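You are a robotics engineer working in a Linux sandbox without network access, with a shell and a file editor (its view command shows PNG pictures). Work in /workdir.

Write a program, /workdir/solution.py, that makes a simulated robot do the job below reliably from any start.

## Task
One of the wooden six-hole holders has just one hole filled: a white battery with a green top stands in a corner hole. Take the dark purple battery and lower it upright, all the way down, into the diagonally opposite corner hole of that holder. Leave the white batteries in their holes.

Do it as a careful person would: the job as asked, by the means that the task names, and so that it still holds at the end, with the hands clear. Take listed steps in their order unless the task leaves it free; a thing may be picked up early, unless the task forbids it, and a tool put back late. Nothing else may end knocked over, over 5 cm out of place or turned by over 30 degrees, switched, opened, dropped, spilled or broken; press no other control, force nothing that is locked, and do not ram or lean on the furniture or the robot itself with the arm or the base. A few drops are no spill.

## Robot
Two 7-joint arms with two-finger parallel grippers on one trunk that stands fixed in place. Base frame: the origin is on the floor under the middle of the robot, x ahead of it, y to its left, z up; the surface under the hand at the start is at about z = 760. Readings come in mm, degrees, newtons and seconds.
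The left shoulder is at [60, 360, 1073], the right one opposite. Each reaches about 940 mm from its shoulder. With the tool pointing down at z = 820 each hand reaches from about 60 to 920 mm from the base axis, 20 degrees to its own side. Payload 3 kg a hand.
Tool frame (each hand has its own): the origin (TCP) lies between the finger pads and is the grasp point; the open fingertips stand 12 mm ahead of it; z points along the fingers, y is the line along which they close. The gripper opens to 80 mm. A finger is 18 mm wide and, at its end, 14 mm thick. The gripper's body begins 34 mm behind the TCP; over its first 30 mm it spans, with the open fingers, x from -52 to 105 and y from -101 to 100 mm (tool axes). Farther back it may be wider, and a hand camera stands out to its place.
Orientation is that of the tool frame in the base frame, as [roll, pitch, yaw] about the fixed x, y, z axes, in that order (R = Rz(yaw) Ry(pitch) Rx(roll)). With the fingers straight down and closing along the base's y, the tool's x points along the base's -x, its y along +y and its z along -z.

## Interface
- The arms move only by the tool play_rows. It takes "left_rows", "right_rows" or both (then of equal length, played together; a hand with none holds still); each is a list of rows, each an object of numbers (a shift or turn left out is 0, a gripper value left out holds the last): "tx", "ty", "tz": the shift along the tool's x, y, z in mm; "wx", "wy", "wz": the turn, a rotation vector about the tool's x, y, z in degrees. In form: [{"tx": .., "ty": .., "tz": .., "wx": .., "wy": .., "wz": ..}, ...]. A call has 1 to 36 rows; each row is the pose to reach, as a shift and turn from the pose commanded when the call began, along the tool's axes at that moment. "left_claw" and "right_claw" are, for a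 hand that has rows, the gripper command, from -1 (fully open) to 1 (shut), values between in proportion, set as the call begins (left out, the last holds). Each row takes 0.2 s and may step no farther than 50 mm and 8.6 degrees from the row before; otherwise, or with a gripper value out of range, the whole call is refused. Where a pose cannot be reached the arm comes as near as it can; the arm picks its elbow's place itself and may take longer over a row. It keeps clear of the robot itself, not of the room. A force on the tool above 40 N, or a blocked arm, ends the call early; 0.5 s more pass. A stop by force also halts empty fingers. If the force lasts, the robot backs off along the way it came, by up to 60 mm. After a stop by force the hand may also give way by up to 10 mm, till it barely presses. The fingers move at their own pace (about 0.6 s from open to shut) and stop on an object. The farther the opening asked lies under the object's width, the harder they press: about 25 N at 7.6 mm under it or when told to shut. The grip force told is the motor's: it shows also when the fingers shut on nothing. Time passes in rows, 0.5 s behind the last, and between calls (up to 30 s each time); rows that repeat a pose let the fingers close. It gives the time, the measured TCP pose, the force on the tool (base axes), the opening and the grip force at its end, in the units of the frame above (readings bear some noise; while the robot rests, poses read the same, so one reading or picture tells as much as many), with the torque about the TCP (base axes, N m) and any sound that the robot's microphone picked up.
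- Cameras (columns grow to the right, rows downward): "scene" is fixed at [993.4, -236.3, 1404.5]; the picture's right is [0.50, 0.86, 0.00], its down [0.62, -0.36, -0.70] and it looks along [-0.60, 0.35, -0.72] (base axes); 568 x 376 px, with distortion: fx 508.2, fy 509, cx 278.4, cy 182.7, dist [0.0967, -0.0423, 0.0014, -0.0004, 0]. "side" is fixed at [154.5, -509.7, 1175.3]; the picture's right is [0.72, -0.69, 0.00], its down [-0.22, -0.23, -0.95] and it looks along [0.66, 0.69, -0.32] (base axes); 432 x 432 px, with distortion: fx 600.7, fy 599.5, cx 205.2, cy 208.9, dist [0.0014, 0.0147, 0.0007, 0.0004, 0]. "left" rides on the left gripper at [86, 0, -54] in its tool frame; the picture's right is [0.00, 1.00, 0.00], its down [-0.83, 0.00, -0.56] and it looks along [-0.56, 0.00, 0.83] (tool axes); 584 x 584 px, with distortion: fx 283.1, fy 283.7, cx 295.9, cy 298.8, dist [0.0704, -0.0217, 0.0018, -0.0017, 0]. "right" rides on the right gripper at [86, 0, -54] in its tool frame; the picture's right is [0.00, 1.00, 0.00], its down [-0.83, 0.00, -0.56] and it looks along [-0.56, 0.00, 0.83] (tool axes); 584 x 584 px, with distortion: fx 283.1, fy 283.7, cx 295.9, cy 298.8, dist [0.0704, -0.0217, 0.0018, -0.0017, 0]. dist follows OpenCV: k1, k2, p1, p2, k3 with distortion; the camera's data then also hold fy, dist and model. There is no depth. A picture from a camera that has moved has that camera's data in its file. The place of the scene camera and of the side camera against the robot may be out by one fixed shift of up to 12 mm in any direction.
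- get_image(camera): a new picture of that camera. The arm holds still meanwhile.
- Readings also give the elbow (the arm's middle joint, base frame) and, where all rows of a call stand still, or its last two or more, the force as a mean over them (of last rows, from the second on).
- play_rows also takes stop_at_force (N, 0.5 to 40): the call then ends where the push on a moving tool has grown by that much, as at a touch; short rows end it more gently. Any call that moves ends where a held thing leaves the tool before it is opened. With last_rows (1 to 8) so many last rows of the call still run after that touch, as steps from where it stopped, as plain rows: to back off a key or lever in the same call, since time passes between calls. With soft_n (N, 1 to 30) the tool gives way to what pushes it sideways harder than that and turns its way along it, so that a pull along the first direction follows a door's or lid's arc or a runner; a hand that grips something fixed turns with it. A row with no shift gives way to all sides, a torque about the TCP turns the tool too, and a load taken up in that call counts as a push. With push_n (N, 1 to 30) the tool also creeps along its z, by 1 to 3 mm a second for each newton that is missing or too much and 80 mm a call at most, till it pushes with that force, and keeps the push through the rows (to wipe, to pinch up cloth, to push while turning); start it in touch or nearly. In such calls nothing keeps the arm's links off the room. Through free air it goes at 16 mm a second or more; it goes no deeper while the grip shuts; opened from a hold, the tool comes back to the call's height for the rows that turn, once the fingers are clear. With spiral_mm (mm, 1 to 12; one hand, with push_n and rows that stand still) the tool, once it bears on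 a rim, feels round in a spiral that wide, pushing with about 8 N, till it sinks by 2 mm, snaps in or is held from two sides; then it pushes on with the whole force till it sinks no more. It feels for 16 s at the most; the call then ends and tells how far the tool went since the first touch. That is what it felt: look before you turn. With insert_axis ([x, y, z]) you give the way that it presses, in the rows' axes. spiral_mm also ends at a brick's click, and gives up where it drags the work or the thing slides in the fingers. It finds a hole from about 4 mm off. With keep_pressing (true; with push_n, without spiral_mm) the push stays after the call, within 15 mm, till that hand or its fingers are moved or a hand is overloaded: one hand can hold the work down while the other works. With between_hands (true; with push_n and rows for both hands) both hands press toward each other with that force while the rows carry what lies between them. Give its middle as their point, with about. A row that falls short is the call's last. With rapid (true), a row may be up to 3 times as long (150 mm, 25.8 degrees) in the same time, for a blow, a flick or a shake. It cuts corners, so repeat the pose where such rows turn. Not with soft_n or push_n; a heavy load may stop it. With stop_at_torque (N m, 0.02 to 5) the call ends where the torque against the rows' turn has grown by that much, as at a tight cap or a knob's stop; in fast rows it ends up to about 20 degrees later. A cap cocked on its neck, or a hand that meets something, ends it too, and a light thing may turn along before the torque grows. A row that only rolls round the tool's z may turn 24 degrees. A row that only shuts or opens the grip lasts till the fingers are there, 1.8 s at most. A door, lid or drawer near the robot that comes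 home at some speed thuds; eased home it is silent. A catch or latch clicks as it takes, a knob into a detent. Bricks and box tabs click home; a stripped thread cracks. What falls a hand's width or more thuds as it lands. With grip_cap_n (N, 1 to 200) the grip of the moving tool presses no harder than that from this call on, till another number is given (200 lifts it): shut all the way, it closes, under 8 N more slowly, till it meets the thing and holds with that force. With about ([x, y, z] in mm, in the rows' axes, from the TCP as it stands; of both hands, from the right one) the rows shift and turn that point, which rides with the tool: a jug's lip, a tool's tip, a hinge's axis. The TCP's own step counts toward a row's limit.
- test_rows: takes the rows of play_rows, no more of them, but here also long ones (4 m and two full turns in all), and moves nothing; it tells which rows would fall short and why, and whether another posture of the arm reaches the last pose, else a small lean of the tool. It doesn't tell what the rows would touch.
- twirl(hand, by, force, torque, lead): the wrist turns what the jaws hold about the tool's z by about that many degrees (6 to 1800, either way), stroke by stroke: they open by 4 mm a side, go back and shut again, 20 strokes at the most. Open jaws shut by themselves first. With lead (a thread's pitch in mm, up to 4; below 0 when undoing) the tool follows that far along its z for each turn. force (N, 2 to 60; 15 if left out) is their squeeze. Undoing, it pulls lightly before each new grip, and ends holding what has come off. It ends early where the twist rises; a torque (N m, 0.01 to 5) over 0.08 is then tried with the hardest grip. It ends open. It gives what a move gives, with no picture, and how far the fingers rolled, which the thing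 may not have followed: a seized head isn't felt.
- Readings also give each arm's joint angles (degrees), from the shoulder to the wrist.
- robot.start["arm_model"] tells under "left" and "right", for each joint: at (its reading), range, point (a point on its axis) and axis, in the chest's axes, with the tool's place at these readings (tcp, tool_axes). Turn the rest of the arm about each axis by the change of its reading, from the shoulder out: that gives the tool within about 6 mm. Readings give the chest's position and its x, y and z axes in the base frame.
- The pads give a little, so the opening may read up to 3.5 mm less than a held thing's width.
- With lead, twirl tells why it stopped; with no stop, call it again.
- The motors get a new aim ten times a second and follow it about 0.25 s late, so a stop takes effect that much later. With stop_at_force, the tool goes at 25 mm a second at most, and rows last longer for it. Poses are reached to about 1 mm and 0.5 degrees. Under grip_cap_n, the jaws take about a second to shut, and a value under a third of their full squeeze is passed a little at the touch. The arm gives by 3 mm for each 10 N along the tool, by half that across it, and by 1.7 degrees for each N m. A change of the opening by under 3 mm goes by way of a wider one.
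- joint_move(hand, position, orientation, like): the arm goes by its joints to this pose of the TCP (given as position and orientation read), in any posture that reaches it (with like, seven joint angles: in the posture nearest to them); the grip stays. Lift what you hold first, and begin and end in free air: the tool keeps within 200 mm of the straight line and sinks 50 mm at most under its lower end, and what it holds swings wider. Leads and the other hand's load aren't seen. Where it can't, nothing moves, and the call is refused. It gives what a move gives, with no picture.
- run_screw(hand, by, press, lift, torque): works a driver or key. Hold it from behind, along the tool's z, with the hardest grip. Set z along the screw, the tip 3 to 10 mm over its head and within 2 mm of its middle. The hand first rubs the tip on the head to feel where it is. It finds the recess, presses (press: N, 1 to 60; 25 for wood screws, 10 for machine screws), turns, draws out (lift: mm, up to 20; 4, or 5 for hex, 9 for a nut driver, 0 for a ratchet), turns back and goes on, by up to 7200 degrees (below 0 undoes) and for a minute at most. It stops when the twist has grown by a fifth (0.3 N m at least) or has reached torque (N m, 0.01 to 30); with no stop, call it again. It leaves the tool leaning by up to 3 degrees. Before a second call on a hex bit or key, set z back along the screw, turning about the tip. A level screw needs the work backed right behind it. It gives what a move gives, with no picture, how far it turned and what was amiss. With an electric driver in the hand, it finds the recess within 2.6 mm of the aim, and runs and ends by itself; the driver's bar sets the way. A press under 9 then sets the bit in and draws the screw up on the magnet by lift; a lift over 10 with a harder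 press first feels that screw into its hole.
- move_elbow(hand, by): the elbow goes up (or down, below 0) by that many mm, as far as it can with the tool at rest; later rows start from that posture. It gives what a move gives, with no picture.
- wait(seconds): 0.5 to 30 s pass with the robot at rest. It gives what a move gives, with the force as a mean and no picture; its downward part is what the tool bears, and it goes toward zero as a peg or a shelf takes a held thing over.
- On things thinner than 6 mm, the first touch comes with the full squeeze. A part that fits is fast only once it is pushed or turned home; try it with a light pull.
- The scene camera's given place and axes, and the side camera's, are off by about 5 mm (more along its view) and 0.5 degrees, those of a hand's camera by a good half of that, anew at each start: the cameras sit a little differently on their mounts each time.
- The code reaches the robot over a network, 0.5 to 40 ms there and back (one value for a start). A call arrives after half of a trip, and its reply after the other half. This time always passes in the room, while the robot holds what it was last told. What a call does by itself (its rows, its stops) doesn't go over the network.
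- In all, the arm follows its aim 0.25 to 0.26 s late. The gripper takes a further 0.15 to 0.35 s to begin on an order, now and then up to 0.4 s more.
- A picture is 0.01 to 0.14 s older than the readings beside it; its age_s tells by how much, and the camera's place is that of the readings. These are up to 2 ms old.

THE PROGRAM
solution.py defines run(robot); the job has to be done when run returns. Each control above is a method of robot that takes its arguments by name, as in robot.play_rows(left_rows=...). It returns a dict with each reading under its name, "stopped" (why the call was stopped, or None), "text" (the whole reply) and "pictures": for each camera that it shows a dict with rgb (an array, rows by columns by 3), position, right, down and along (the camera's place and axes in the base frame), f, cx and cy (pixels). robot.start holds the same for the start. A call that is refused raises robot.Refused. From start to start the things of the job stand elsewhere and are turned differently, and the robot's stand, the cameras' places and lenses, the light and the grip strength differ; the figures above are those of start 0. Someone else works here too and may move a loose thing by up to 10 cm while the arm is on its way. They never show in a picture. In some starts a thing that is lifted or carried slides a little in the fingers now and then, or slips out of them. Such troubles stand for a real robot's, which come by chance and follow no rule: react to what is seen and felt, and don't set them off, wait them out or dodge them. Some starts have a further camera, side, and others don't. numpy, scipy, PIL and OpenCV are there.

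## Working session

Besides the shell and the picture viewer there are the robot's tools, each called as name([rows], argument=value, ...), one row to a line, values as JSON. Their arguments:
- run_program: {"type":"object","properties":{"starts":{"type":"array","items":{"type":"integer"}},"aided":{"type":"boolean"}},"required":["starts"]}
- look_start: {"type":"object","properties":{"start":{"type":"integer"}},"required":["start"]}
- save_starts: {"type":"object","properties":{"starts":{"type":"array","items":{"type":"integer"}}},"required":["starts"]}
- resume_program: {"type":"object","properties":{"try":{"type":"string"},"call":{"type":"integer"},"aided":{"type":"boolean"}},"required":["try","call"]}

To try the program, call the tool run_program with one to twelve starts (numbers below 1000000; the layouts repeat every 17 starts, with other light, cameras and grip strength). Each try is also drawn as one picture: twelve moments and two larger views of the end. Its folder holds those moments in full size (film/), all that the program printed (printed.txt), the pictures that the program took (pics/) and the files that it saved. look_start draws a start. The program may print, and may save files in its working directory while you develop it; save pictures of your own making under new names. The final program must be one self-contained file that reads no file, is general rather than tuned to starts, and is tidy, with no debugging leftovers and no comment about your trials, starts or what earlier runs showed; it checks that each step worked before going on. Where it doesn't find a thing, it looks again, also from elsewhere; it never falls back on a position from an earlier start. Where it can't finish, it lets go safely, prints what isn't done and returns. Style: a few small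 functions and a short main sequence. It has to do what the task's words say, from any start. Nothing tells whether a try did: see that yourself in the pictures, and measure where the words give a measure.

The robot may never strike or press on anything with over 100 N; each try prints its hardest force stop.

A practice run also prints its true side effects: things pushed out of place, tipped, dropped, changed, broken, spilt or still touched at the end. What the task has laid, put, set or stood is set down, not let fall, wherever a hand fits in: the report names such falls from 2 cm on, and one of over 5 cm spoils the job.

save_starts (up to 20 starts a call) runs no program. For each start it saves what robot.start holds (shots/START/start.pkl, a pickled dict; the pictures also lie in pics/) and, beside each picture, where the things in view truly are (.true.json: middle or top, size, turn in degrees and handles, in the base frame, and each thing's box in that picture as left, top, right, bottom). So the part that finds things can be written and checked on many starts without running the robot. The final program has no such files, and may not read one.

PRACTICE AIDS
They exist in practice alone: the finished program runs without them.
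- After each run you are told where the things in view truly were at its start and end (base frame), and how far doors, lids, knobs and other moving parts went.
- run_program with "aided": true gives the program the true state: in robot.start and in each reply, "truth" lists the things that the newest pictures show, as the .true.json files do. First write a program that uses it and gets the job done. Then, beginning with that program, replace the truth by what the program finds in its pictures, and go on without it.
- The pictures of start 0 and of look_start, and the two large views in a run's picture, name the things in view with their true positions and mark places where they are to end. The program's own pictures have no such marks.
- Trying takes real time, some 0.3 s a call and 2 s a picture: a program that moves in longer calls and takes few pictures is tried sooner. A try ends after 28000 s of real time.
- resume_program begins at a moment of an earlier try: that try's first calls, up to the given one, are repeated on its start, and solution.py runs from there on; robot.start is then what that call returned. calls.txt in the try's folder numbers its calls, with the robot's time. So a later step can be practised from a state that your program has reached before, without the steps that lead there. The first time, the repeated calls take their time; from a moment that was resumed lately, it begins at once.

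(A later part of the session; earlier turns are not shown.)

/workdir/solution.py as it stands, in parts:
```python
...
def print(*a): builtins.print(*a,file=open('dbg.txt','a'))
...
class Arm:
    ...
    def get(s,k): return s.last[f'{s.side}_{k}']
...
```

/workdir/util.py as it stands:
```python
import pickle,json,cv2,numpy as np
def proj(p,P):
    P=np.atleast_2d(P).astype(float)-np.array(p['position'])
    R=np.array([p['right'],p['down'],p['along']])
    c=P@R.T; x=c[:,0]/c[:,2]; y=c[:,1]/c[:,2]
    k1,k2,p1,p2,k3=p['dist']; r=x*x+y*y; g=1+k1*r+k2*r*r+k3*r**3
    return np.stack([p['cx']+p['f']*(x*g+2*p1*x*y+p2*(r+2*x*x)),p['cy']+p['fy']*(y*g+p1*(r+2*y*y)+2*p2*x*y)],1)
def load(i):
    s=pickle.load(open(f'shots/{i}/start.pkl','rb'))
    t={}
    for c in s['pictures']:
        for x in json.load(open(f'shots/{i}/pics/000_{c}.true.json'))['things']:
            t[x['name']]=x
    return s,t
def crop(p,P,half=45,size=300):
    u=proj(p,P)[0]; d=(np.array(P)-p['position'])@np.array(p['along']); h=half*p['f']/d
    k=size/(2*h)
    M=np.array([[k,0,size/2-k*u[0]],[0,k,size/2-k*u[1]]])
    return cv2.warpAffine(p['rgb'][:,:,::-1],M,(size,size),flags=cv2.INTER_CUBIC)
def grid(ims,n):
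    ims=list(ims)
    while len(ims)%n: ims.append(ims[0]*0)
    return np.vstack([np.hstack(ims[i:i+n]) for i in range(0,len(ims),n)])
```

View /workdir/v/a0.png

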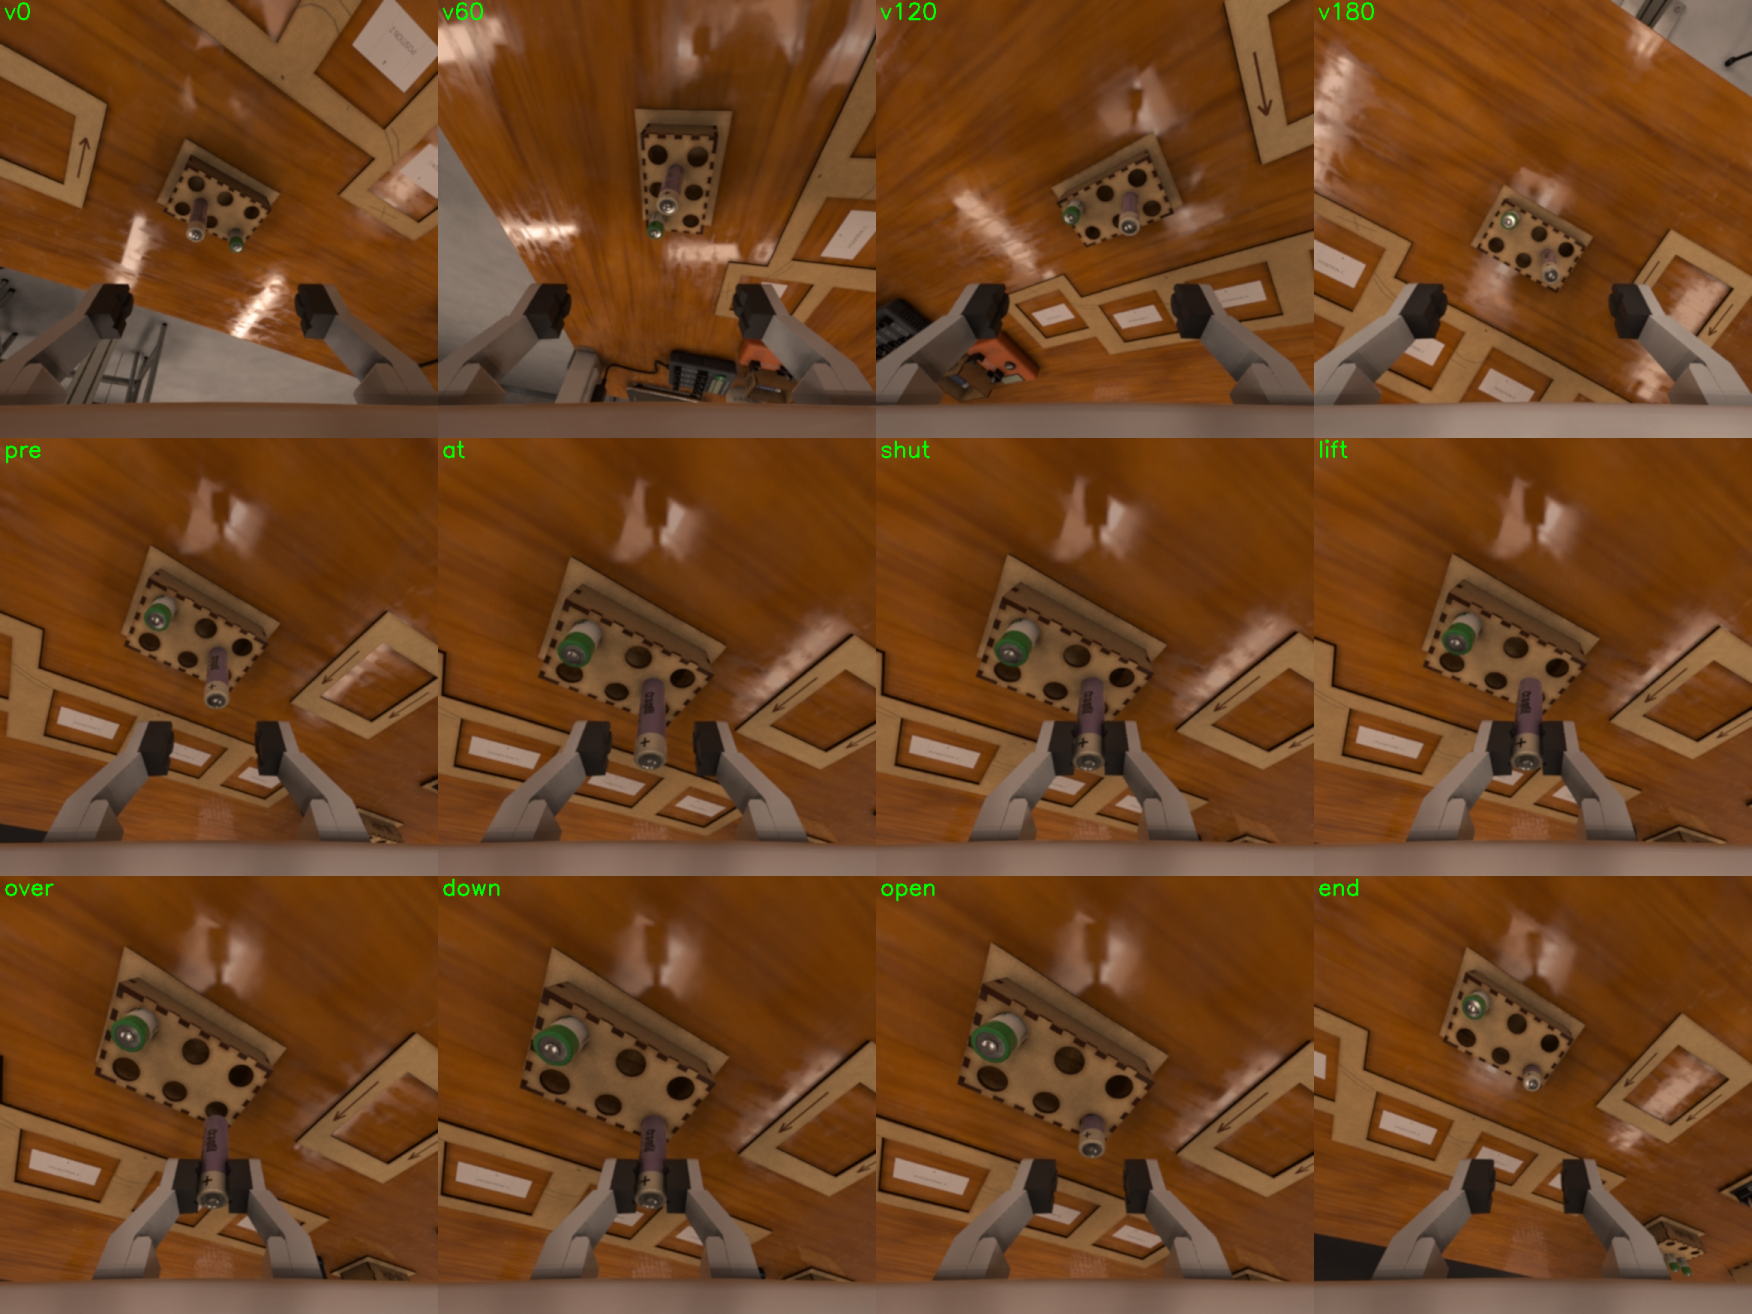

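View /workdir/v/a14.png

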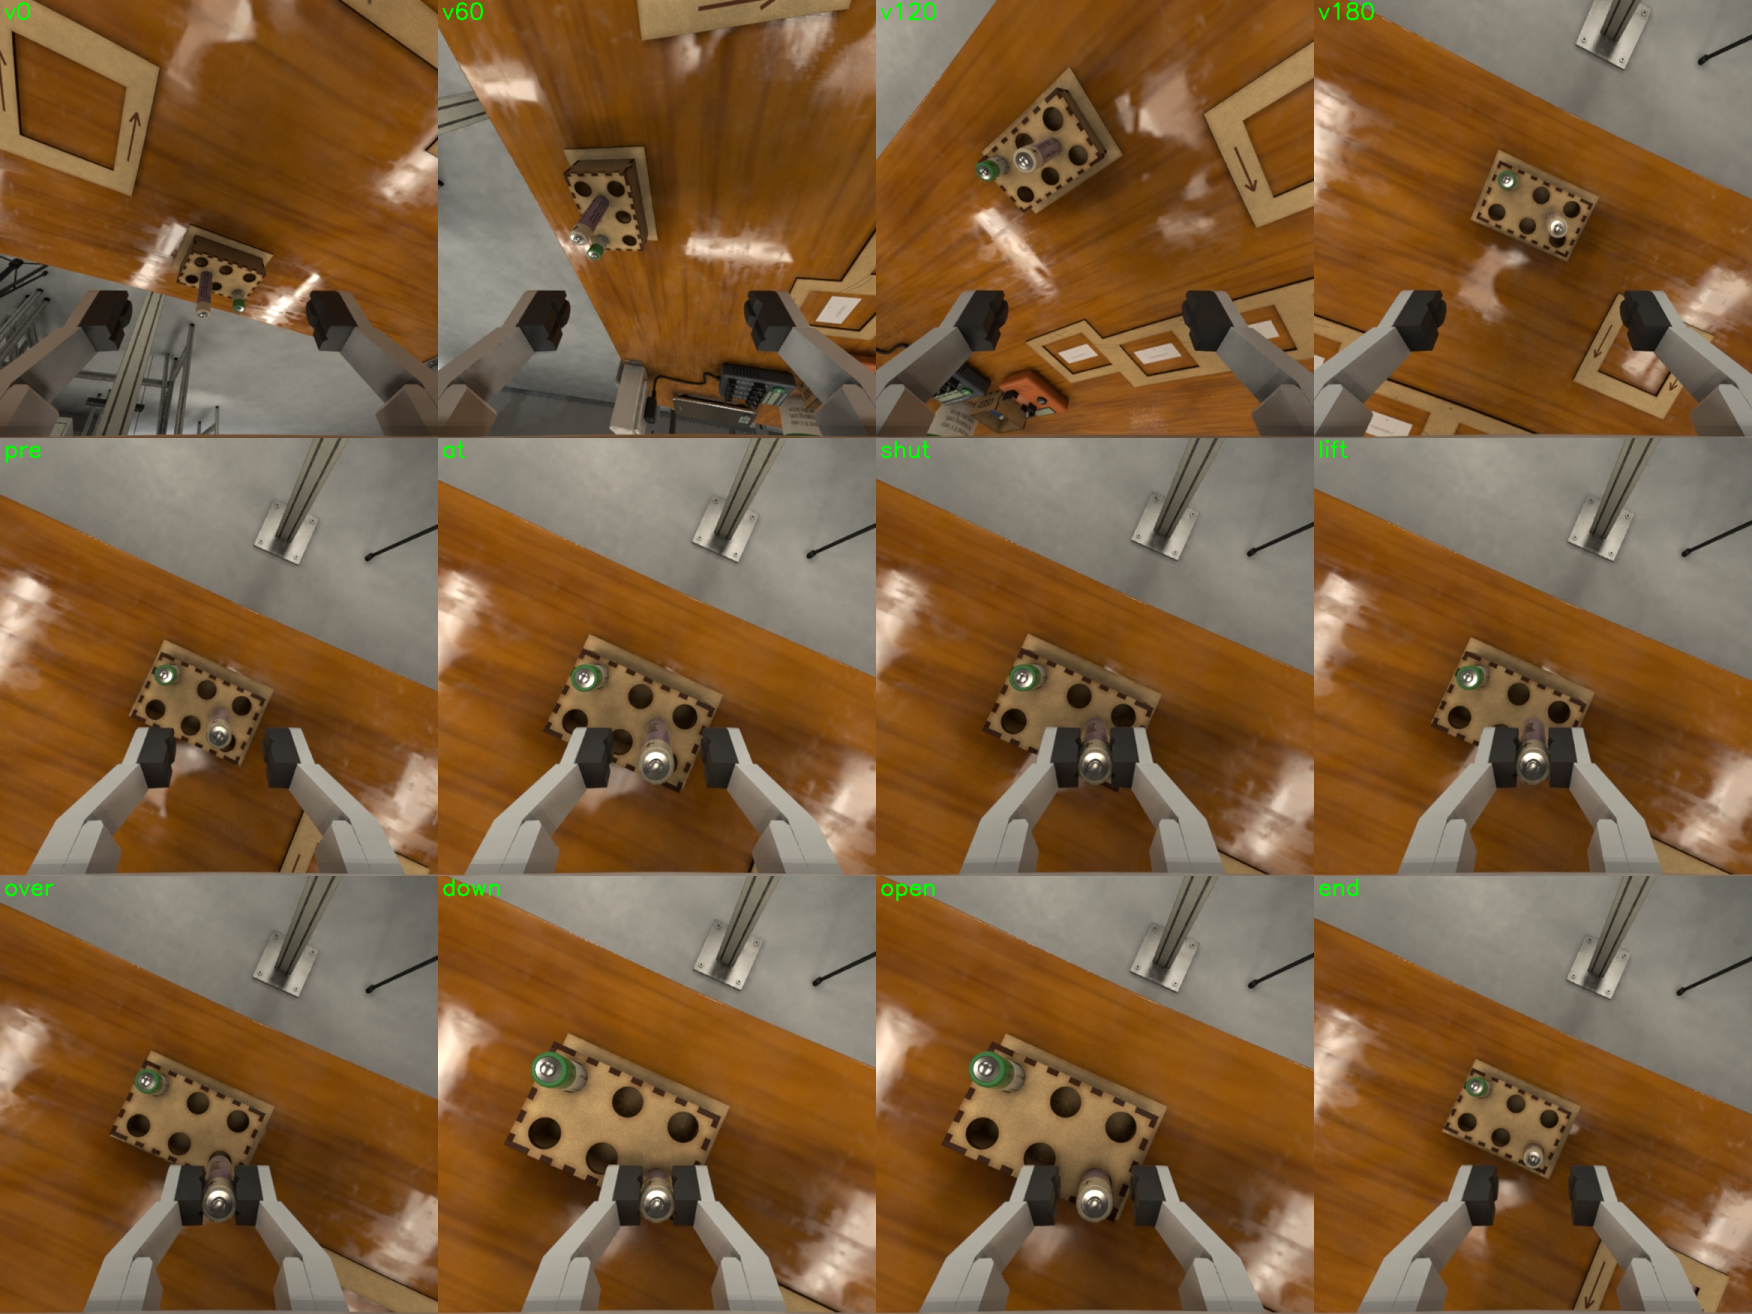

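```bash
cd /workdir; python3 -c "
from util import *
from scipy.spatial.transform import Rotation as Rot
np.set_printoptions(suppress=True,precision=2,linewidth=200)
for i in (0,14):
    L=pickle.load(open(f'runs/004_start{i}/log.pkl','rb'))
    for tag,r,last in L:
        p=list(r['pictures'].values())[0]
        R=Rot.from_euler('xyz',last['right_orientation'],degrees=True)
        C=np.array([p['right'],p['down'],p['along']]).T
        print(tag,last['right_position'],last['right_orientation'],R.inv().apply(p['position']-last['right_position']),(R.inv()*Rot.from_matrix(C)).as_euler('xyz',degrees=True),p['age_s'])
print(r['text'],r['taken'])
L=pickle.load(open(f'runs/004_start0/log.pkl','rb'));print(L[9][2]['text'][:900])
"
```

```text
v0 [677.7, -4.3, 911.9] [179.9, 0.1, -150.1] [ 86.58  -0.59 -53.25] [-34.35  -0.04  89.99] 0.018
v60 [695.4, 4.0, 899.0] [-171.3, 4.8, -89.9] [ 86.43   0.2  -53.97] [-34.17  -0.16  90.01] 0.024
v120 [694.4, 6.2, 900.7] [-171.4, -5.0, -30.4] [ 86.36   0.58 -53.46] [-34.11  -0.09  90.02] 0.043
v180 [695.2, 4.0, 900.8] [-180.0, -25.4, 30.1] [ 85.69  -0.05 -53.74] [-34.14   0.07  89.99] 0.039
pre [694.7, -12.8, 869.4] [-179.8, 0.1, 29.8] [ 86.01   0.38 -53.65] [-34.12   0.03  90.04] 0.032
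at [696.9, -12.4, 835.7] [179.8, -0.2, 30.3] [ 86.23   0.2  -53.3 ] [-34.15   0.04  90.05] 0.037
shut [695.6, -12.9, 834.4] [-179.7, 0.1, 29.8] [ 86.11   0.11 -53.55] [-34.07   0.12  90.06] 0.031
lift [697.1, -12.8, 846.2] [-179.7, 0.1, 29.8] [ 86.11   0.11 -53.55] [-34.1    0.11  90.05] 0.031
over [679.7, -25.0, 847.8] [179.8, -0.2, 29.8] [ 86.14   0.21 -53.5 ] [-34.15   0.05  90.06] 0.046
down [680.4, -24.7, 834.3] [179.8, -0.2, 29.8] [ 85.97   0.11 -53.1 ] [-34.13   0.06  90.04] 0.026
open [679.6, -25.6, 834.0] [-179.7, 0.1, 30.3] [ 85.96   0.32 -53.75] [-34.09   0.12  90.06] 0.029
end [680.1, -25.4, 903.8] [-179.9, 0.3, 29.9] [ 86.21   0.15 -53.55] [-34.11   0.1   90.  ] 0.044
v0 [776.7, -39.7, 910.7] [-179.9, 0.0, -156.0] [ 86.08  -0.19 -53.5 ] [-34.21   0.02  89.9 ] 0.025
v60 [808.7, -25.5, 900.4] [-171.5, 5.2, -95.3] [ 86.5    0.13 -53.46] [-34.32   0.01  89.99] 0.034
v120 [808.8, -25.3, 900.5] [-171.3, -5.1, -36.4] [ 86.25   0.12 -53.47] [-34.24   0.05  89.98] 0.02
v180 [845.5, -9.4, 900.2] [-180.0, -25.0, 24.1] [ 86.04   0.4  -53.78] [-34.21  -0.07  89.97] 0.03
pre [877.7, -13.4, 869.6] [-179.9, -35.9, 24.0] [ 85.97   0.26 -53.69] [-34.19  -0.12  89.96] 0.036
at [877.9, -13.3, 834.8] [179.8, -36.2, 24.3] [ 85.92   0.08 -53.6 ] [-34.24  -0.02  90.02] 0.034
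shut [878.0, -13.2, 834.9] [-179.8, -35.8, 24.0] [ 85.98   0.29 -53.52] [-34.21  -0.07  89.96] 0.039
lift [878.0, -13.0, 847.9] [-179.8, -35.8, 23.5] [ 86.06  -0.01 -53.46] [-34.22  -0.07  89.96] 0.021
over [861.8, -25.2, 847.1] [179.8, -36.2, 24.2] [ 86.08   0.15 -53.73] [-34.27  -0.11  89.96] 0.046
down [861.8, -24.9, 807.4] [-179.8, -35.8, 24.0] [ 86.3    0.37 -53.65] [-34.22  -0.03  89.96] 0.03
open [861.7, -24.9, 807.4] [179.8, -36.2, 24.2] [ 86.07   0.51 -53.61] [-34.27  -0.07  89.95] 0.024
end [862.2, -25.3, 877.6] [-179.9, -35.9, 24.0] [ 86.16   0.47 -53.55] [-34.25  -0.09  89.96] 0.033
taken 
t: 26.4
left_position: [481.1, 360.6, 1050.1]
left_orientation: [-180.0, 0.0, -180.0]
left_force: [0.3, -0.4, 0.0]
left_wrist_torque: [0.01, 0.02, 0.01]
left_grip_width: 79.7
left_gripper_force: 0.0
left_joint angles: [8.2, -20.8, -7.9, 143.7, -3.3, 56.9, 2.6]
left_elbow: [25.3, 375.0, 1394.5]
right_position: [680.4, -24.7, 834.3]
right_orientation: [179.8, -0.2, 29.8]
right_force: [0.2, -0.4, -0.3]
right_wrist_torque: [0.0, -0.03, 0.02]
right_grip_width: 13.4
right_gripper_force: 24.8
right_joint angles: [-2.4, 53.0, 39.4, 86.8, -38.9, 54.2, -160.8]
right_elbow: [353.5, -321.0, 1212.2]
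right joints allow a turn about the tool's z of: [320.0, -50.0]
chest position: [-0.0, 0.0, 1073.1]
chest axes: [[1.0, 0.0, 0.0], [0.0, 1.0, 0.0], [0.0, 0.0, 1.0]]
stopped in row 7 (right hand): the force on the tool changed by as much as was asked; the commanded pose now lies on the row's line, as far al
```

```bash
cd /workdir; python3 -c "
from util import *
ims=[]
for i,k,P in ((0,0,[696,-13,812]),(0,2,[696,-13,812]),(0,8,[681,-25,825]),(14,0,[878,-13,812]),(14,1,[878,-13,812]),(14,8,[862,-25,825])):
    L=pickle.load(open(f'runs/004_start{i}/log.pkl','rb'))
    p=list(L[k][1]['pictures'].values())[0]
    ims.append(crop(p,P,42,300))
def f(im,g):
    l=np.log(cv2.GaussianBlur(im.astype(np.float32),(0,0),1)+8); B,G,R=l.transpose(2,0,1)
    return cv2.applyColorMap(np.clip(g(R,G,B)*255,0,255).astype(np.uint8),cv2.COLORMAP_TURBO)
cv2.imwrite('v/c.png',grid(ims+[f(i,lambda R,G,B:(B-G+0.6)/0.8) for i in ims]+[f(i,lambda R,G,B:(B+R-2*G+0.3)/0.8) for i in ims],6))
"
```

```text
(no output)
```

View /workdir/v/c.png

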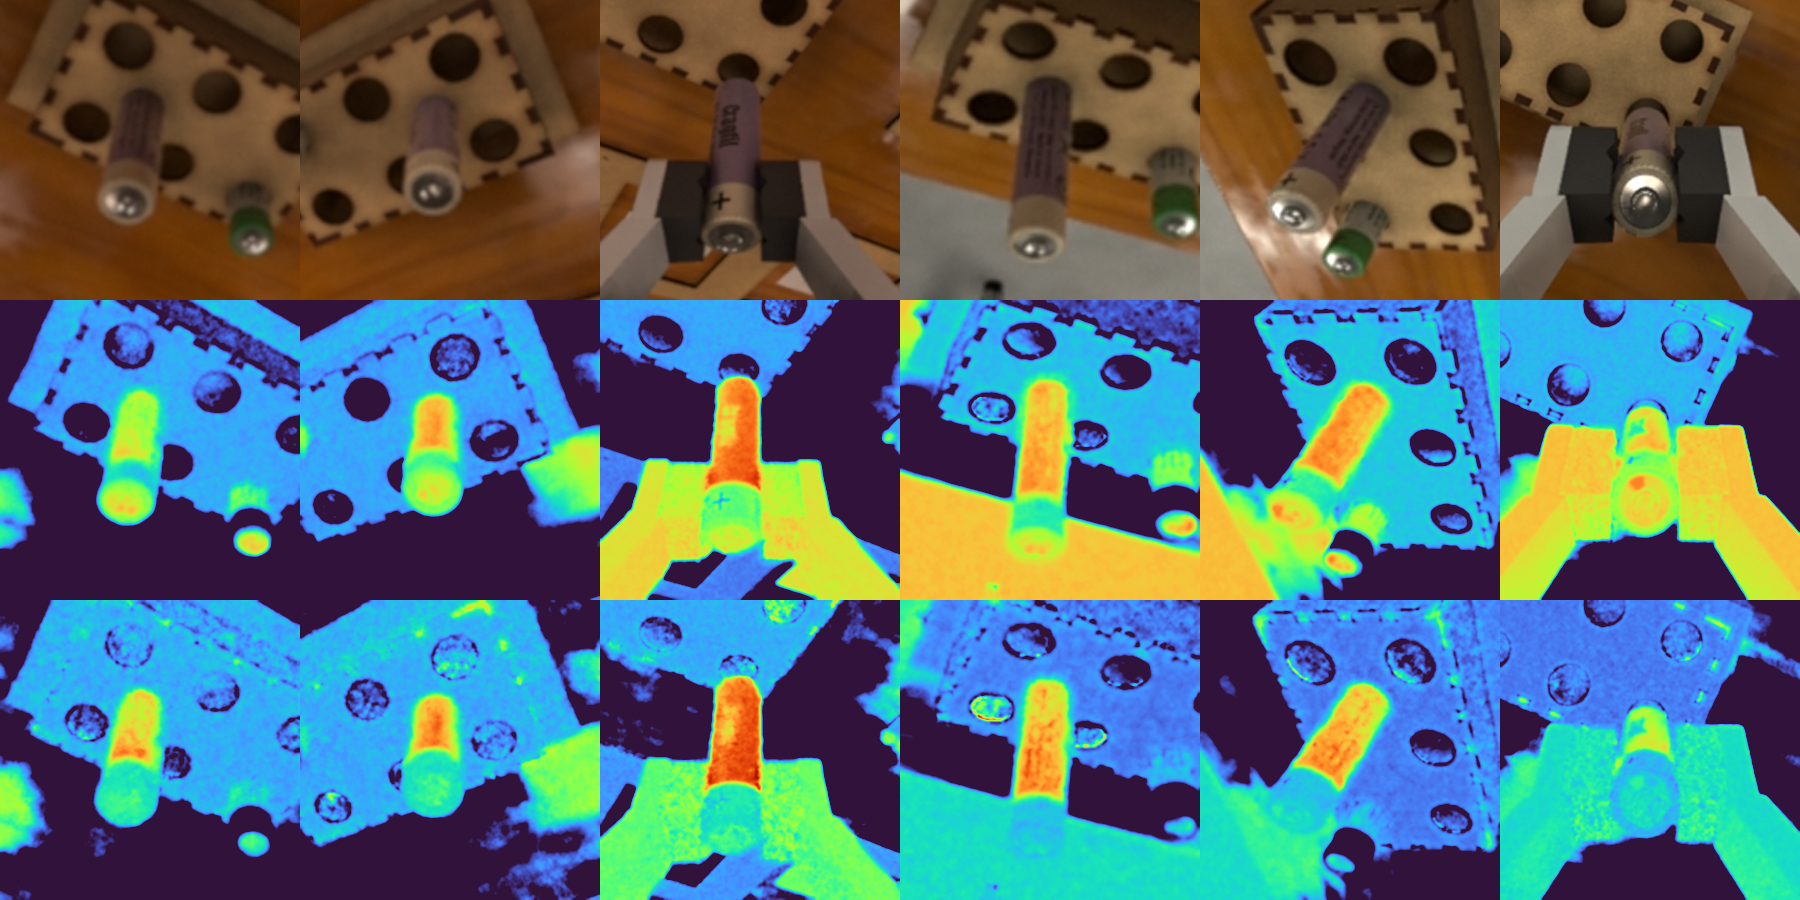

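```bash
cd /workdir; cat > per.py <<'E'
import cv2
import numpy as np
from scipy.optimize import least_squares
from scipy.spatial.transform import Rotation as Rot

UP = np.array([0.0, 0.0, 1.0])
TABLE_Z = 760.0
HOLDER_HEIGHT = 30.0
HOLE_DEPTH = 27.0
HOLE_RADIUS = 8.0
HOLE_GRID = np.array([[x, y, 0.0] for y in (-15, 15) for x in (-30, 0, 30)])
CELL_LENGTH = 50.5
CELL_RADIUS = 7.1
SLEEVE_LENGTH = 38.0


def unit(v):
    return v / np.linalg.norm(v, axis=-1, keepdims=True)


def ring(angles):
    return np.stack([np.cos(angles), np.sin(angles), np.zeros_like(angles)], axis=-1)


def sample(image, pixels):
    """Image values at pixel positions of any shape; zero outside the picture."""
    grid = pixels.reshape(-1, pixels.shape[-2], 2).astype(np.float32)
    values = cv2.remap(image, grid, None, cv2.INTER_LINEAR)
    return values.reshape(pixels.shape[:-1] + image.shape[2:])


class View:
    """A picture with its camera. `mount` corrects the camera's place (mm) and turn (degrees)."""

    def __init__(self, picture, mount=np.zeros(6)):
        self.picture = picture
        self.rgb = cv2.GaussianBlur(picture["rgb"].astype(np.float32), (0, 0), 0.7)
        red, green, blue = np.log(self.rgb + 8).transpose(2, 0, 1)
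        self.light = (red + green) / 2
        self.green = ((green - red > 0.12) & (green - blue > 0.12)).astype(np.float32)
        self.purple = red + blue - 2 * green
        self.warm = red - blue
        self.remount(mount)

    def remount(self, mount):
        axes = np.array([self.picture[k] for k in ("right", "down", "along")], float).T
        self.origin = self.picture["position"] + axes @ mount[:3]
        self.axes = axes @ Rot.from_rotvec(mount[3:], degrees=True).as_matrix()

    def project(self, points):
        pic = self.picture
        local = (points - self.origin) @ self.axes
        x, y = np.moveaxis(np.clip(local[..., :2] / np.maximum(local[..., 2:], 1), -1.6, 1.6), -1, 0)
        k1, k2, p1, p2, k3 = pic.get("dist", np.zeros(5))
        r2 = x * x + y * y
        gain = 1 + r2 * (k1 + r2 * (k2 + r2 * k3))
        u = x * gain + 2 * p1 * x * y + p2 * (r2 + 2 * x * x)
        v = y * gain + 2 * p2 * x * y + p1 * (r2 + 2 * y * y)
        return np.stack([pic["cx"] + pic["f"] * u, pic["cy"] + pic.get("fy", pic["f"]) * v], axis=-1)

    def scale(self, point):
        """Pixels per mm at a point."""
        return self.picture["f"] / max((point - self.origin) @ self.axes[:, 2], 1)


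def holes_of(holder):
    """The six hole centres of a holder given as (x, y, z of its top, yaw)."""
    return holder[:3] + Rot.from_euler("z", holder[3]).apply(HOLE_GRID)


def hole_map(view, grid, step):
    """How much each place of a level grid looks like a dark hole in light wood."""
    pixels = view.project(grid)
    light, warm = sample(view.light, pixels), sample(view.warm, pixels)
    span = np.arange(-int(13 / step), int(13 / step) + 1) * step
    radius = np.hypot(*np.meshgrid(span, span))
    inner, outer = ((m / m.sum()).astype(np.float32) for m in (radius < 6.5, abs(radius - 11) < 1.6))
    seen = cv2.erode((light > 0).astype(np.uint8), np.ones(radius.shape))
    return cv2.filter2D(light, -1, outer - inner) * seen * (cv2.filter2D(warm, -1, outer) > 0.3)


def green_tops(view, holes):
    """For each hole, the share of green round the top of a battery standing in it."""
    rim = 6 * ring(np.arange(12) * np.pi / 6)
    cap = np.concatenate([rim + UP * (CELL_LENGTH - HOLE_DEPTH - drop) for drop in (1, 6)])
    return sample(view.green, view.project(holes[:, None] + cap)).mean(axis=1)


def find_holder(view, centre, span, step=1.5):
    """The holder whose only green top is in a corner: (score, holder, that corner) or None."""
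    xs, ys = (np.arange(c - s, c + s, step) for c, s in zip(centre, span))
    grid = np.stack(np.broadcast_arrays(xs[None], ys[:, None], centre[2]), axis=-1)
    dark = hole_map(view, grid, step)
    peak = (dark == cv2.dilate(dark, np.ones((9, 9)))) & (dark > 0.3)
    spots = grid[peak][np.argsort(-dark[peak])[:80]]
    near_dark = cv2.dilate(dark, np.ones((3, 3)))
    found = []
    for first, second in np.argwhere(abs(np.linalg.norm(spots[:, None] - spots, axis=2) - 30) < 4):
        dx, dy, _ = spots[second] - spots[first]
        middle, yaw = (spots[first] + spots[second]) / 2, np.arctan2(dy, dx)
        for offset, turn in [((15, 15), 0), ((-15, 15), 0), ((0, 0), 1), ((0, 30), 1)]:
            holder = np.r_[middle + Rot.from_euler("z", yaw).apply([*offset, 0]), yaw + turn * np.pi / 2]
            holes = holes_of(holder)
            empty = np.clip(sample(near_dark, (holes[:, :2] - grid[0, 0, :2]) / step) / 0.6, 0, 1)
            green = np.clip(green_tops(view, holes) / 0.25, 0, 1)
            found.append((np.maximum(empty, green).sum(), holder, green))
    found.sort(key=lambda item: -item[0])
    judged = []
    for score, holder, green in found:
        if score < 4.3 or any(np.linalg.norm(holder[:2] - other[:2]) < 60 for other in judged):
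            continue
        judged.append(holder)
        corner = int(np.argmax(green))
        if (green > 0.6).sum() == 1 and corner not in (1, 4):
            return score, holder, corner
    return None


def edge_offsets(view, points, outside, reach, drop_map, min_drop):
    """From each outline point, search outward and inward for the colour edge at which
    `drop_map` falls. Gives the pixels found, the search directions and which are valid."""
    pixels = view.project(points)
    normals = unit(view.project(outside) - pixels)
    steps = np.arange(-reach - 2, reach + 2.01, 0.25)
    lines = pixels[:, None] + steps[:, None] * normals[:, None]
    rgb, level = sample(view.rgb, lines), sample(drop_map, lines)
    slope = np.linalg.norm(rgb[:, 10:-6] - rgb[:, 6:-10], axis=2)
    drop = level[:, :-16] - level[:, 16:]
    best = np.argmax(slope * (drop > np.maximum(0.6 * drop.max(axis=1, keepdims=True), min_drop)), axis=1)
    weight = np.maximum(slope - 0.7 * np.take_along_axis(slope, best[:, None], 1), 0)
    weight *= abs(np.arange(slope.shape[1]) - best[:, None]) <= 6
    offsets = weight @ steps[8:-8] / (weight.sum(axis=1) + 1e-9)
    valid = (drop.max(axis=1) > min_drop) & (rgb.sum(axis=2).min(axis=1) > 0)
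    return pixels + offsets[:, None] * normals, normals, valid


def fit_outlines(views, outline, start, spread, edge_map, min_drop, reaches):
    """Adjust parameters until `outline(view, parameters)` lies on edges in all the views.
    `spread` says how far each may stray. Gives them with each view's share of matched points."""
    def misses(parameters, edges):
        return [((view.project(outline(view, parameters)[0]) - found) * normals).sum(axis=1)[valid]
                for view, (found, normals, valid) in zip(views, edges)]

    parameters = np.array(start, float)
    for reach in reaches:
        edges = []
        for view in views:
            points, outside = outline(view, parameters)
            edges.append(edge_offsets(view, points, outside, reach * view.scale(points[0]), edge_map(view), min_drop))
        parameters = least_squares(
            lambda p: np.concatenate([*misses(p, edges), 0.5 * (p - start) / spread]),
            parameters, loss="cauchy", f_scale=0.35 * reach, x_scale=spread, max_nfev=25).x
    shares = [np.sum(abs(miss) < 1.0) / len(valid) for miss, (_, _, valid) in zip(misses(parameters, edges), edges)]
    return parameters, np.array(shares), misses(parameters, edges)


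def fit_holder(views, holder, mount, calibrate):
    """Refine the holder from its hole rims and, if asked, the camera mount with it."""
    spokes = np.tile(ring(np.arange(24) * np.pi / 12), (6, 1))

    def outline(view, p):
        view.remount(p[5:])
        rims = np.repeat(holes_of(p[:4]), 24, axis=0) + p[4] * spokes
        return rims, rims + 0.1 * spokes

    slack = np.repeat([3.0, 0.4], 3) if calibrate else np.full(6, 1e-4)
    spread = np.r_[20, 20, 20 if calibrate else 1e-3, 0.3, 0.5, slack]
    p, shares, m = fit_outlines(views, outline, np.r_[holder, HOLE_RADIUS, mount], spread,
                             lambda view: -view.light, 0.15, (4.5, 3, 2, 1.2))
    return p, shares, m
E
cat > t1.py <<'E'
from util import *
from per import *
import os,time
np.set_printoptions(suppress=True,precision=2,linewidth=200)
for i in sorted(map(int,os.listdir('shots'))):
    s,t=load(i); h=np.array(t['wooden battery holder front right hole']['top'])
    out=[]
    t0=time.time()
    for c,p in s['pictures'].items():
        r=find_holder(View(p),(650,0,790),(400,750))
        out.append(f'{c} '+('-' if r is None else f'{r[0]:.1f} {(holes_of(r[1])[5-r[2]]-h)[:2].round()}'))
    print(i,' | '.join(out),round(time.time()-t0,1))
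E
python3 t1.py
cat > t2.py <<'E'
from util import *
from per import *
import sys,time
np.set_printoptions(suppress=True,precision=2,linewidth=200)
for i,h in ((0,[680,-25]),(14,[862,-25])):
    L=pickle.load(open(f'runs/004_start{i}/log.pkl','rb'))
    V=[View(list(r['pictures'].values())[0]) for _,r,_ in L]
    r=find_holder(V[3],(h[0],h[1],790),(150,150))
    for sel in ([0,1,2,3],[0,1,2,3,4],[0,2,4],[0,3,4],range(12)):
        t0=time.time()
        p,sh,m=fit_holder([V[k] for k in sel],r[1],np.zeros(6),True)
        print(i,holes_of(p[:4])[5-r[2]],np.degrees(p[3]).round(2),p[4:],sh,np.array([np.median(abs(x)) for x in m]),round(time.time()-t0,1))
    for v in V:
        q,sh,m=fit_holder([v],p[:4],p[5:],False); print((q[:2]-p[:2]).round(2),end=' ')
    print()
E
python3 t2.py
```

```text
0 scene 5.5 [-0.  6.] | right 5.5 [-3. -6.] | left 5.6 [5. 0.] | side 5.5 [11.  7.] 1.0
1 scene 5.9 [-1.  4.] | right - | left - | side 5.5 [ 10. -17.] 0.9
2 scene 6.0 [-4.  4.] | right - | left - | side - 0.8
3 scene 5.7 [-21.  13.] | right 5.7 [-4. -3.] | left 5.8 [ 3. -0.] | side - 0.9
4 scene 6.0 [-15.   4.] | right 5.7 [-3. -2.] | left 5.8 [-2.  2.] | side 5.6 [ 9. 16.] 0.8
5 scene 6.0 [ 8. -5.] | right - | left 5.4 [-3.  8.] | side 5.6 [ 2. 18.] 0.8
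6 scene 6.0 [-5.  4.] | right - | left 5.5 [ 3. -3.] | side 5.4 [-4. -6.] 0.8
7 scene 6.0 [-18.   2.] | right - | left 5.8 [ 2. -8.] | side 5.4 [0. 3.] 1.0
8 scene 6.0 [-10. -10.] | right 5.8 [2. 2.] | left - | side 5.8 [15.  7.] 1.5
9 scene 5.7 [ 2. 12.] | right 4.5 [ 0. -1.] | left 5.5 [-1. -4.] | side 5.9 [  9. -22.] 1.4
10 scene 6.0 [-8.  0.] | right - | left 4.8 [1. 0.] | side 5.8 [8. 9.] 1.5
11 scene 5.7 [20. 28.] | right - | left - | side 5.7 [-9. 14.] 1.4
12 scene 5.4 [-8. -4.] | right - | left 5.8 [4. 0.] | side 5.5 [-19.  12.] 1.3
13 scene 5.9 [-11.  -8.] | right 5.5 [1. 1.] | left - | side 5.7 [-8. 19.] 1.5
14 scene 5.6 [2. 8.] | right - | left 4.5 [-4. -3.] | side 5.9 [3. 7.] 1.4
15 scene 5.9 [-10.   2.] | right - | left 5.6 [-1.  1.] | side 5.7 [-14.  33.] 1.2
16 scene - | right 5.6 [5. 1.] | left 5.6 [3. 2.] | side 5.6 [-21.   8.] 1.7
17 scene 5.9 [-10.   6.] | right - | left 5.8 [-8.  3.] | side 5.8 [18. 19.] 1.3
19 scene 6.0 [-2. -4.] | right - | left 6.0 [-4.  2.] | side 5.6 [-10.   2.] 1.4
31 scene 5.6 [-6. -6.] | right - | left - | side 5.0 [-9. 17.] 1.4
33 scene 4.8 [4. 6.] | right - | left - | side 6.0 [ 31. -14.] 1.7
48 scene 6.0 [ 2. -4.] | right - | left - | side 5.6 [-16.   6.] 1.4
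50 scene 5.6 [ 9. -7.] | right 5.8 [ 3. -1.] | left - | side 6.0 [11.  2.] 1.3
101 scene 5.9 [-3. -2.] | right 5.8 [2. 0.] | left 5.9 [1. 2.] | side 6.0 [10. -6.] 1.3
202 scene - | right 5.7 [0. 8.] | left 5.6 [ 5. -2.] | side 5.6 [-14.   9.] 1.4
303 scene 5.8 [-8.  6.] | right - | left 5.6 [3. 1.] | side 5.6 [-20.  18.] 1.5
404 scene 5.7 [-12.   7.] | right - | left 5.7 [-2.  0.] | side 5.6 [-12.  -0.] 1.3
505 scene 5.3 [ 1. 10.] | right - | left 5.8 [ 6. -2.] | side 6.0 [-1.  5.] 1.3
606 scene 5.6 [5. 7.] | right 5.5 [ 6. -4.] | left - | side 5.0 [  2. -18.] 1.3
707 scene 6.0 [-8.  8.] | right - | left - | side 4.4 [-13.  26.] 1.3
808 scene - | right - | left 5.6 [-1.  2.] | side 5.3 [-12.  22.] 1.4
909 scene 5.7 [-3. -6.] | right 5.7 [  3. -10.] | left 5.7 [-3. -2.] | side 5.0 [-8.  8.] 1.5
1010 scene 5.7 [6. 6.] | right - | left - | side - 1.3
1111 scene - | right - | left 5.5 [-8.  4.] | side - 1.3
1212 scene 5.7 [ 1. 15.] | right - | left - | side 5.7 [24. 25.] 1.2
1313 scene 5.6 [ 6. 11.] | right - | left 5.7 [-2. -1.] | side 5.6 [4. 8.] 1.3
1414 scene 5.8 [-3. -2.] | right 5.5 [ 0. -2.] | left 5.6 [2. 1.] | side 5.8 [ 22. -26.] 1.6Traceback (most recent call last):
  File "/workdir/t2.py", line 11, in <module>
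    p,sh,m=fit_holder([V[k] for k in sel],r[1],np.zeros(6),True)
                                          ~^^^
TypeError: 'NoneType' object is not subscriptable
```

```bash
cd /workdir; cat > t3.py <<'E'
from util import *
from per import *
np.set_printoptions(suppress=True,precision=2,linewidth=200)
ims=[]
cases=[(load(i)[0]['pictures'][c],load(i)[1]['wooden battery holder front right hole']['top']) for i,c in ((16,'scene'),(202,'scene'),(808,'scene'),(1111,'scene'),(17,'right'))]
L=pickle.load(open(f'runs/004_start0/log.pkl','rb')); cases.append((L[3][1]['pictures']['right'],[680,-25,763]))
a=[];b=[];c=[]
for p,h in cases:
    P=np.array(h)+[15,30,35]
    im=crop(p,P,70,280); a.append(im)
    l=np.log(im.astype(np.float32)+8);B,G,R=l.transpose(2,0,1)
    b.append(cv2.applyColorMap(np.clip((G-R+0.5)*255,0,255).astype(np.uint8),cv2.COLORMAP_TURBO))
    c.append(cv2.applyColorMap(np.clip((2*G-R-B+0.2)*255,0,255).astype(np.uint8),cv2.COLORMAP_TURBO))
cv2.imwrite('v/c.png',grid(a+b+c,6))
E
python3 t3.py
```

```text
(no output)
```

View /workdir/v/c.png

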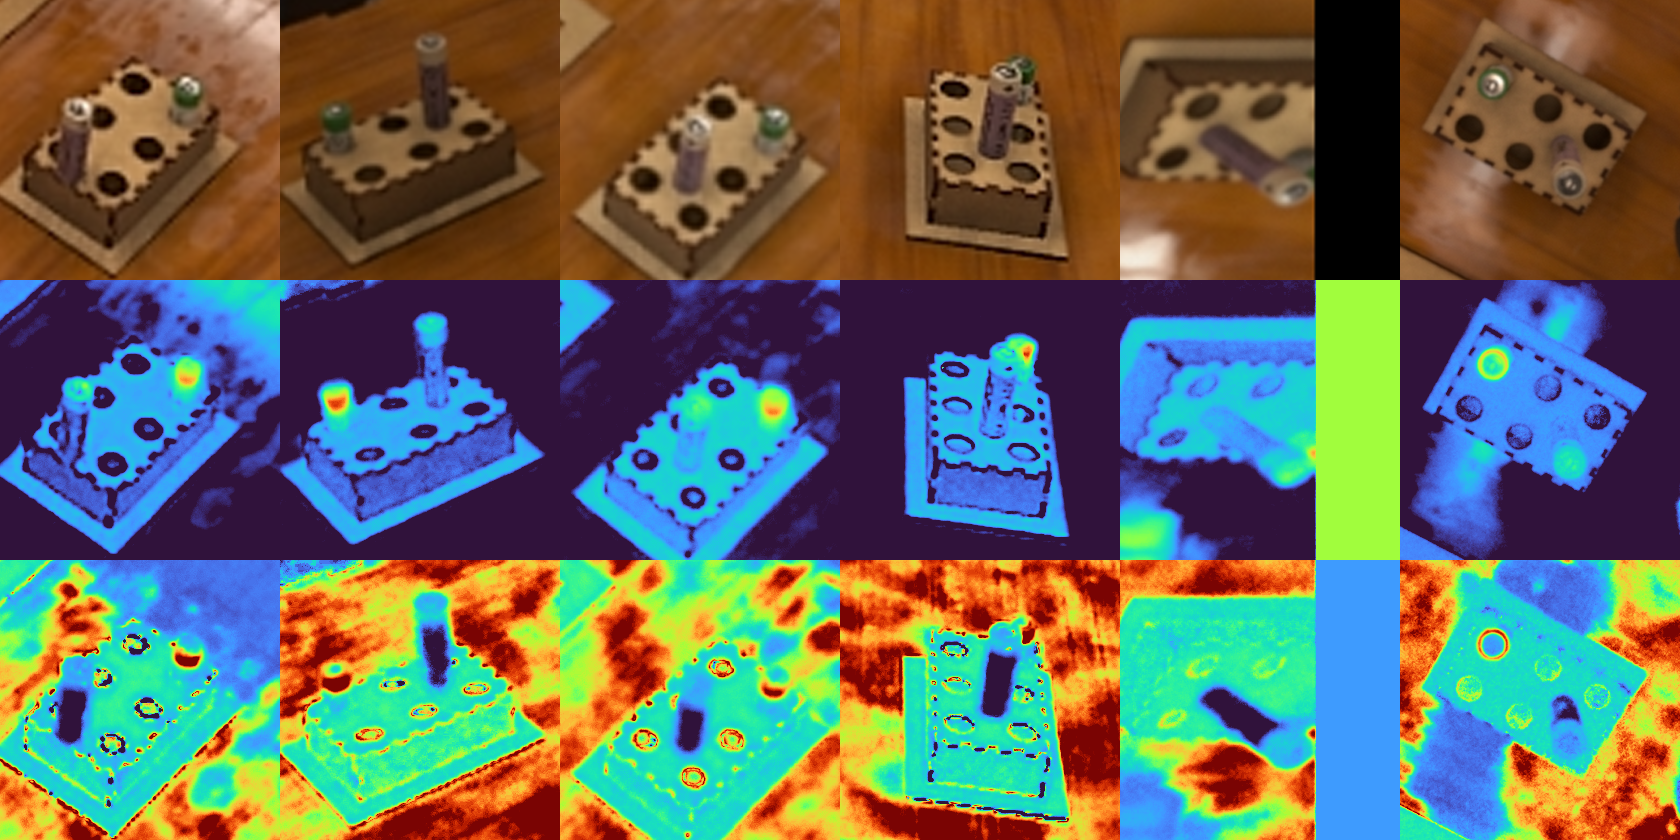

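```bash
cd /workdir; python3 - <<'E'
s=open('per.py').read()
s=s.replace("((green - red > 0.12) & (green - blue > 0.12))","((green - red > -0.04) & (2 * green - red - blue > 0.22))")
a=s.index("def hole_map"); b=s.index("def green_tops")
s=s[:a]+'''def hole_map(view, grid, step):
    """How much each place of a level grid looks like a dark hole in light wood."""
    pixels = view.project(grid)
    light, warm = sample(view.light, pixels), sample(view.warm, pixels)
    disc, patch = (cv2.GaussianBlur(light, (0, 0), sigma / step) for sigma in (3.0, 1.2))
    index = np.dstack(np.meshgrid(np.arange(grid.shape[1]), np.arange(grid.shape[0])))
    around = np.sort([sample(patch, index + spoke[:2] * 11 / step) for spoke in ring(np.arange(8) * np.pi / 4)], axis=0)
    seen = cv2.erode((light > 0).astype(np.uint8), np.ones((9, 9)))
    return (around[2] - disc) * seen * (cv2.GaussianBlur(warm, (0, 0), 8 / step) > 0.3)


'''+s[b:]
s=s.replace("(dark > 0.3)","(dark > 0.2)").replace("/ step) / 0.6","/ step) / 0.45")
open('per.py','w').write(s)
E
python3 t1.py | awk '{n=gsub(/ - /," - "); print}' | cut -c1-110 | grep -E "scene -|side -| [3-4]\.[0-9] \[" ; python3 t2.py
```

```text
3 scene 5.7 [-20.  15.] | right 5.8 [-7. -2.] | left 6.0 [ 3. -0.] | side - 2.2
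5 scene 6.0 [ 8. -5.] | right - | left 6.0 [-4.  7.] | side - 2.3
13 scene 6.0 [-12.  -8.] | right 5.4 [-0.  2.] | left 4.6 [10. -3.] | side - 2.5
15 scene 6.0 [-9.  1.] | right - | left 5.6 [-2.  2.] | side - 2.3
33 scene 4.9 [4. 6.] | right - | left 6.0 [2. 2.] | side 6.0 [ 30. -14.] 2.4
404 scene 5.8 [-8.  6.] | right 4.5 [-4. -8.] | left 6.0 [-3.  2.] | side 5.6 [-13.  -0.] 1.8
707 scene 6.0 [-10.   8.] | right - | left - | side - 2.1
909 scene 6.0 [-2. -5.] | right 5.5 [ 1. -7.] | left 5.7 [-4. -2.] | side - 2.4
1111 scene 6.0 [ 6. 21.] | right - | left 6.0 [-8.  3.] | side - 2.1
1212 scene 5.6 [ 2. 15.] | right - | left 4.5 [ 1. -0.] | side 5.6 [24. 25.] 2.2
0 [680.58 -25.52 789.09] -89.7 [ 7.55  3.19  0.37 -1.13 -0.26  0.26 -0.47] [0.91 0.83 0.83 0.75] [0.12 0.14 0.17 0.13] 1.0
0 [680.44 -25.53 789.37] -89.8 [ 7.55  3.54  0.11 -1.33 -0.37  0.16 -0.39] [0.91 0.82 0.83 0.76 0.74] [0.11 0.15 0.19 0.12 0.11] 0.8
0 [680.37 -25.61 790.36] -89.93 [ 7.56  4.22  1.14 -2.29 -0.23 -0.04 -0.31] [0.9  0.83 0.72] [0.11 0.11 0.11] 0.9
0 [680.55 -25.66 789.46] -89.64 [ 7.55  4.28  0.05 -1.45 -0.39 -0.05 -0.59] [0.9  0.75 0.73] [0.12 0.12 0.1 ] 0.6
0 [680.38 -25.5  789.33] -89.86 [ 7.59  3.92  1.29 -1.49 -0.03  0.05 -0.4 ] [0.92 0.82 0.83 0.76 0.74 0.69 0.71 0.71 0.82 0.72 0.79 0.74] [0.15 0.19 0.16 0.15 0.45 0.28 0.26 0.18 0.16 0.16 0.47 0.14] 1.8
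[ 0.06 -0.1 ] [-0.14  0.09] [ 0.12 -0.02] [ 0.04 -0.03] [-0.25 -0.18] [0.12 0.14] [0.11 0.1 ] [ 0.09 -0.04] [-0.09  0.02] [-0.    0.06] [-0.07 -0.23] [0.   0.03] 
14 [862.19 -24.99 789.7 ] 90.23 [ 7.63  0.71  0.52  6.08 -0.14  0.19 -0.43] [0.91 0.81 0.85 0.81] [0.17 0.12 0.11 0.1 ] 0.7
14 [862.07 -25.07 789.68] 90.06 [ 7.64  0.34  1.14  5.97  0.01  0.3  -0.22] [0.91 0.82 0.85 0.81 0.83] [0.18 0.15 0.09 0.1  0.1 ] 0.7
14 [862.13 -25.13 790.17] 90.12 [ 7.63  0.47  0.57  5.75 -0.18  0.25 -0.31] [0.92 0.85 0.82] [0.15 0.09 0.09] 0.4
14 [861.95 -25.26 790.9 ] 89.85 [ 7.64  1.28  0.5   5.09 -0.27  0.09 -0.02] [0.92 0.83 0.83] [0.15 0.11 0.09] 0.4
14 [862.11 -25.03 789.72] 90.08 [ 7.67  0.2   0.59  6.05 -0.14  0.33 -0.26] [0.92 0.83 0.86 0.82 0.83 0.68 0.53 0.62 0.83 0.76 0.77 0.78] [0.23 0.2  0.13 0.11 0.13 0.15 0.49 0.26 0.21 0.29 0.37 0.26] 2.1
[0.11 0.03] [-0.06 -0.07] [-0.01  0.  ] [-0.04  0.08] [0.07 0.01] [-0.07 -0.03] [ 0.23 -0.15] [-0.03  0.15] [-0.11  0.09] [0.08 0.09] [-0.11 -0.12] [ 0.1  -0.18] 
```

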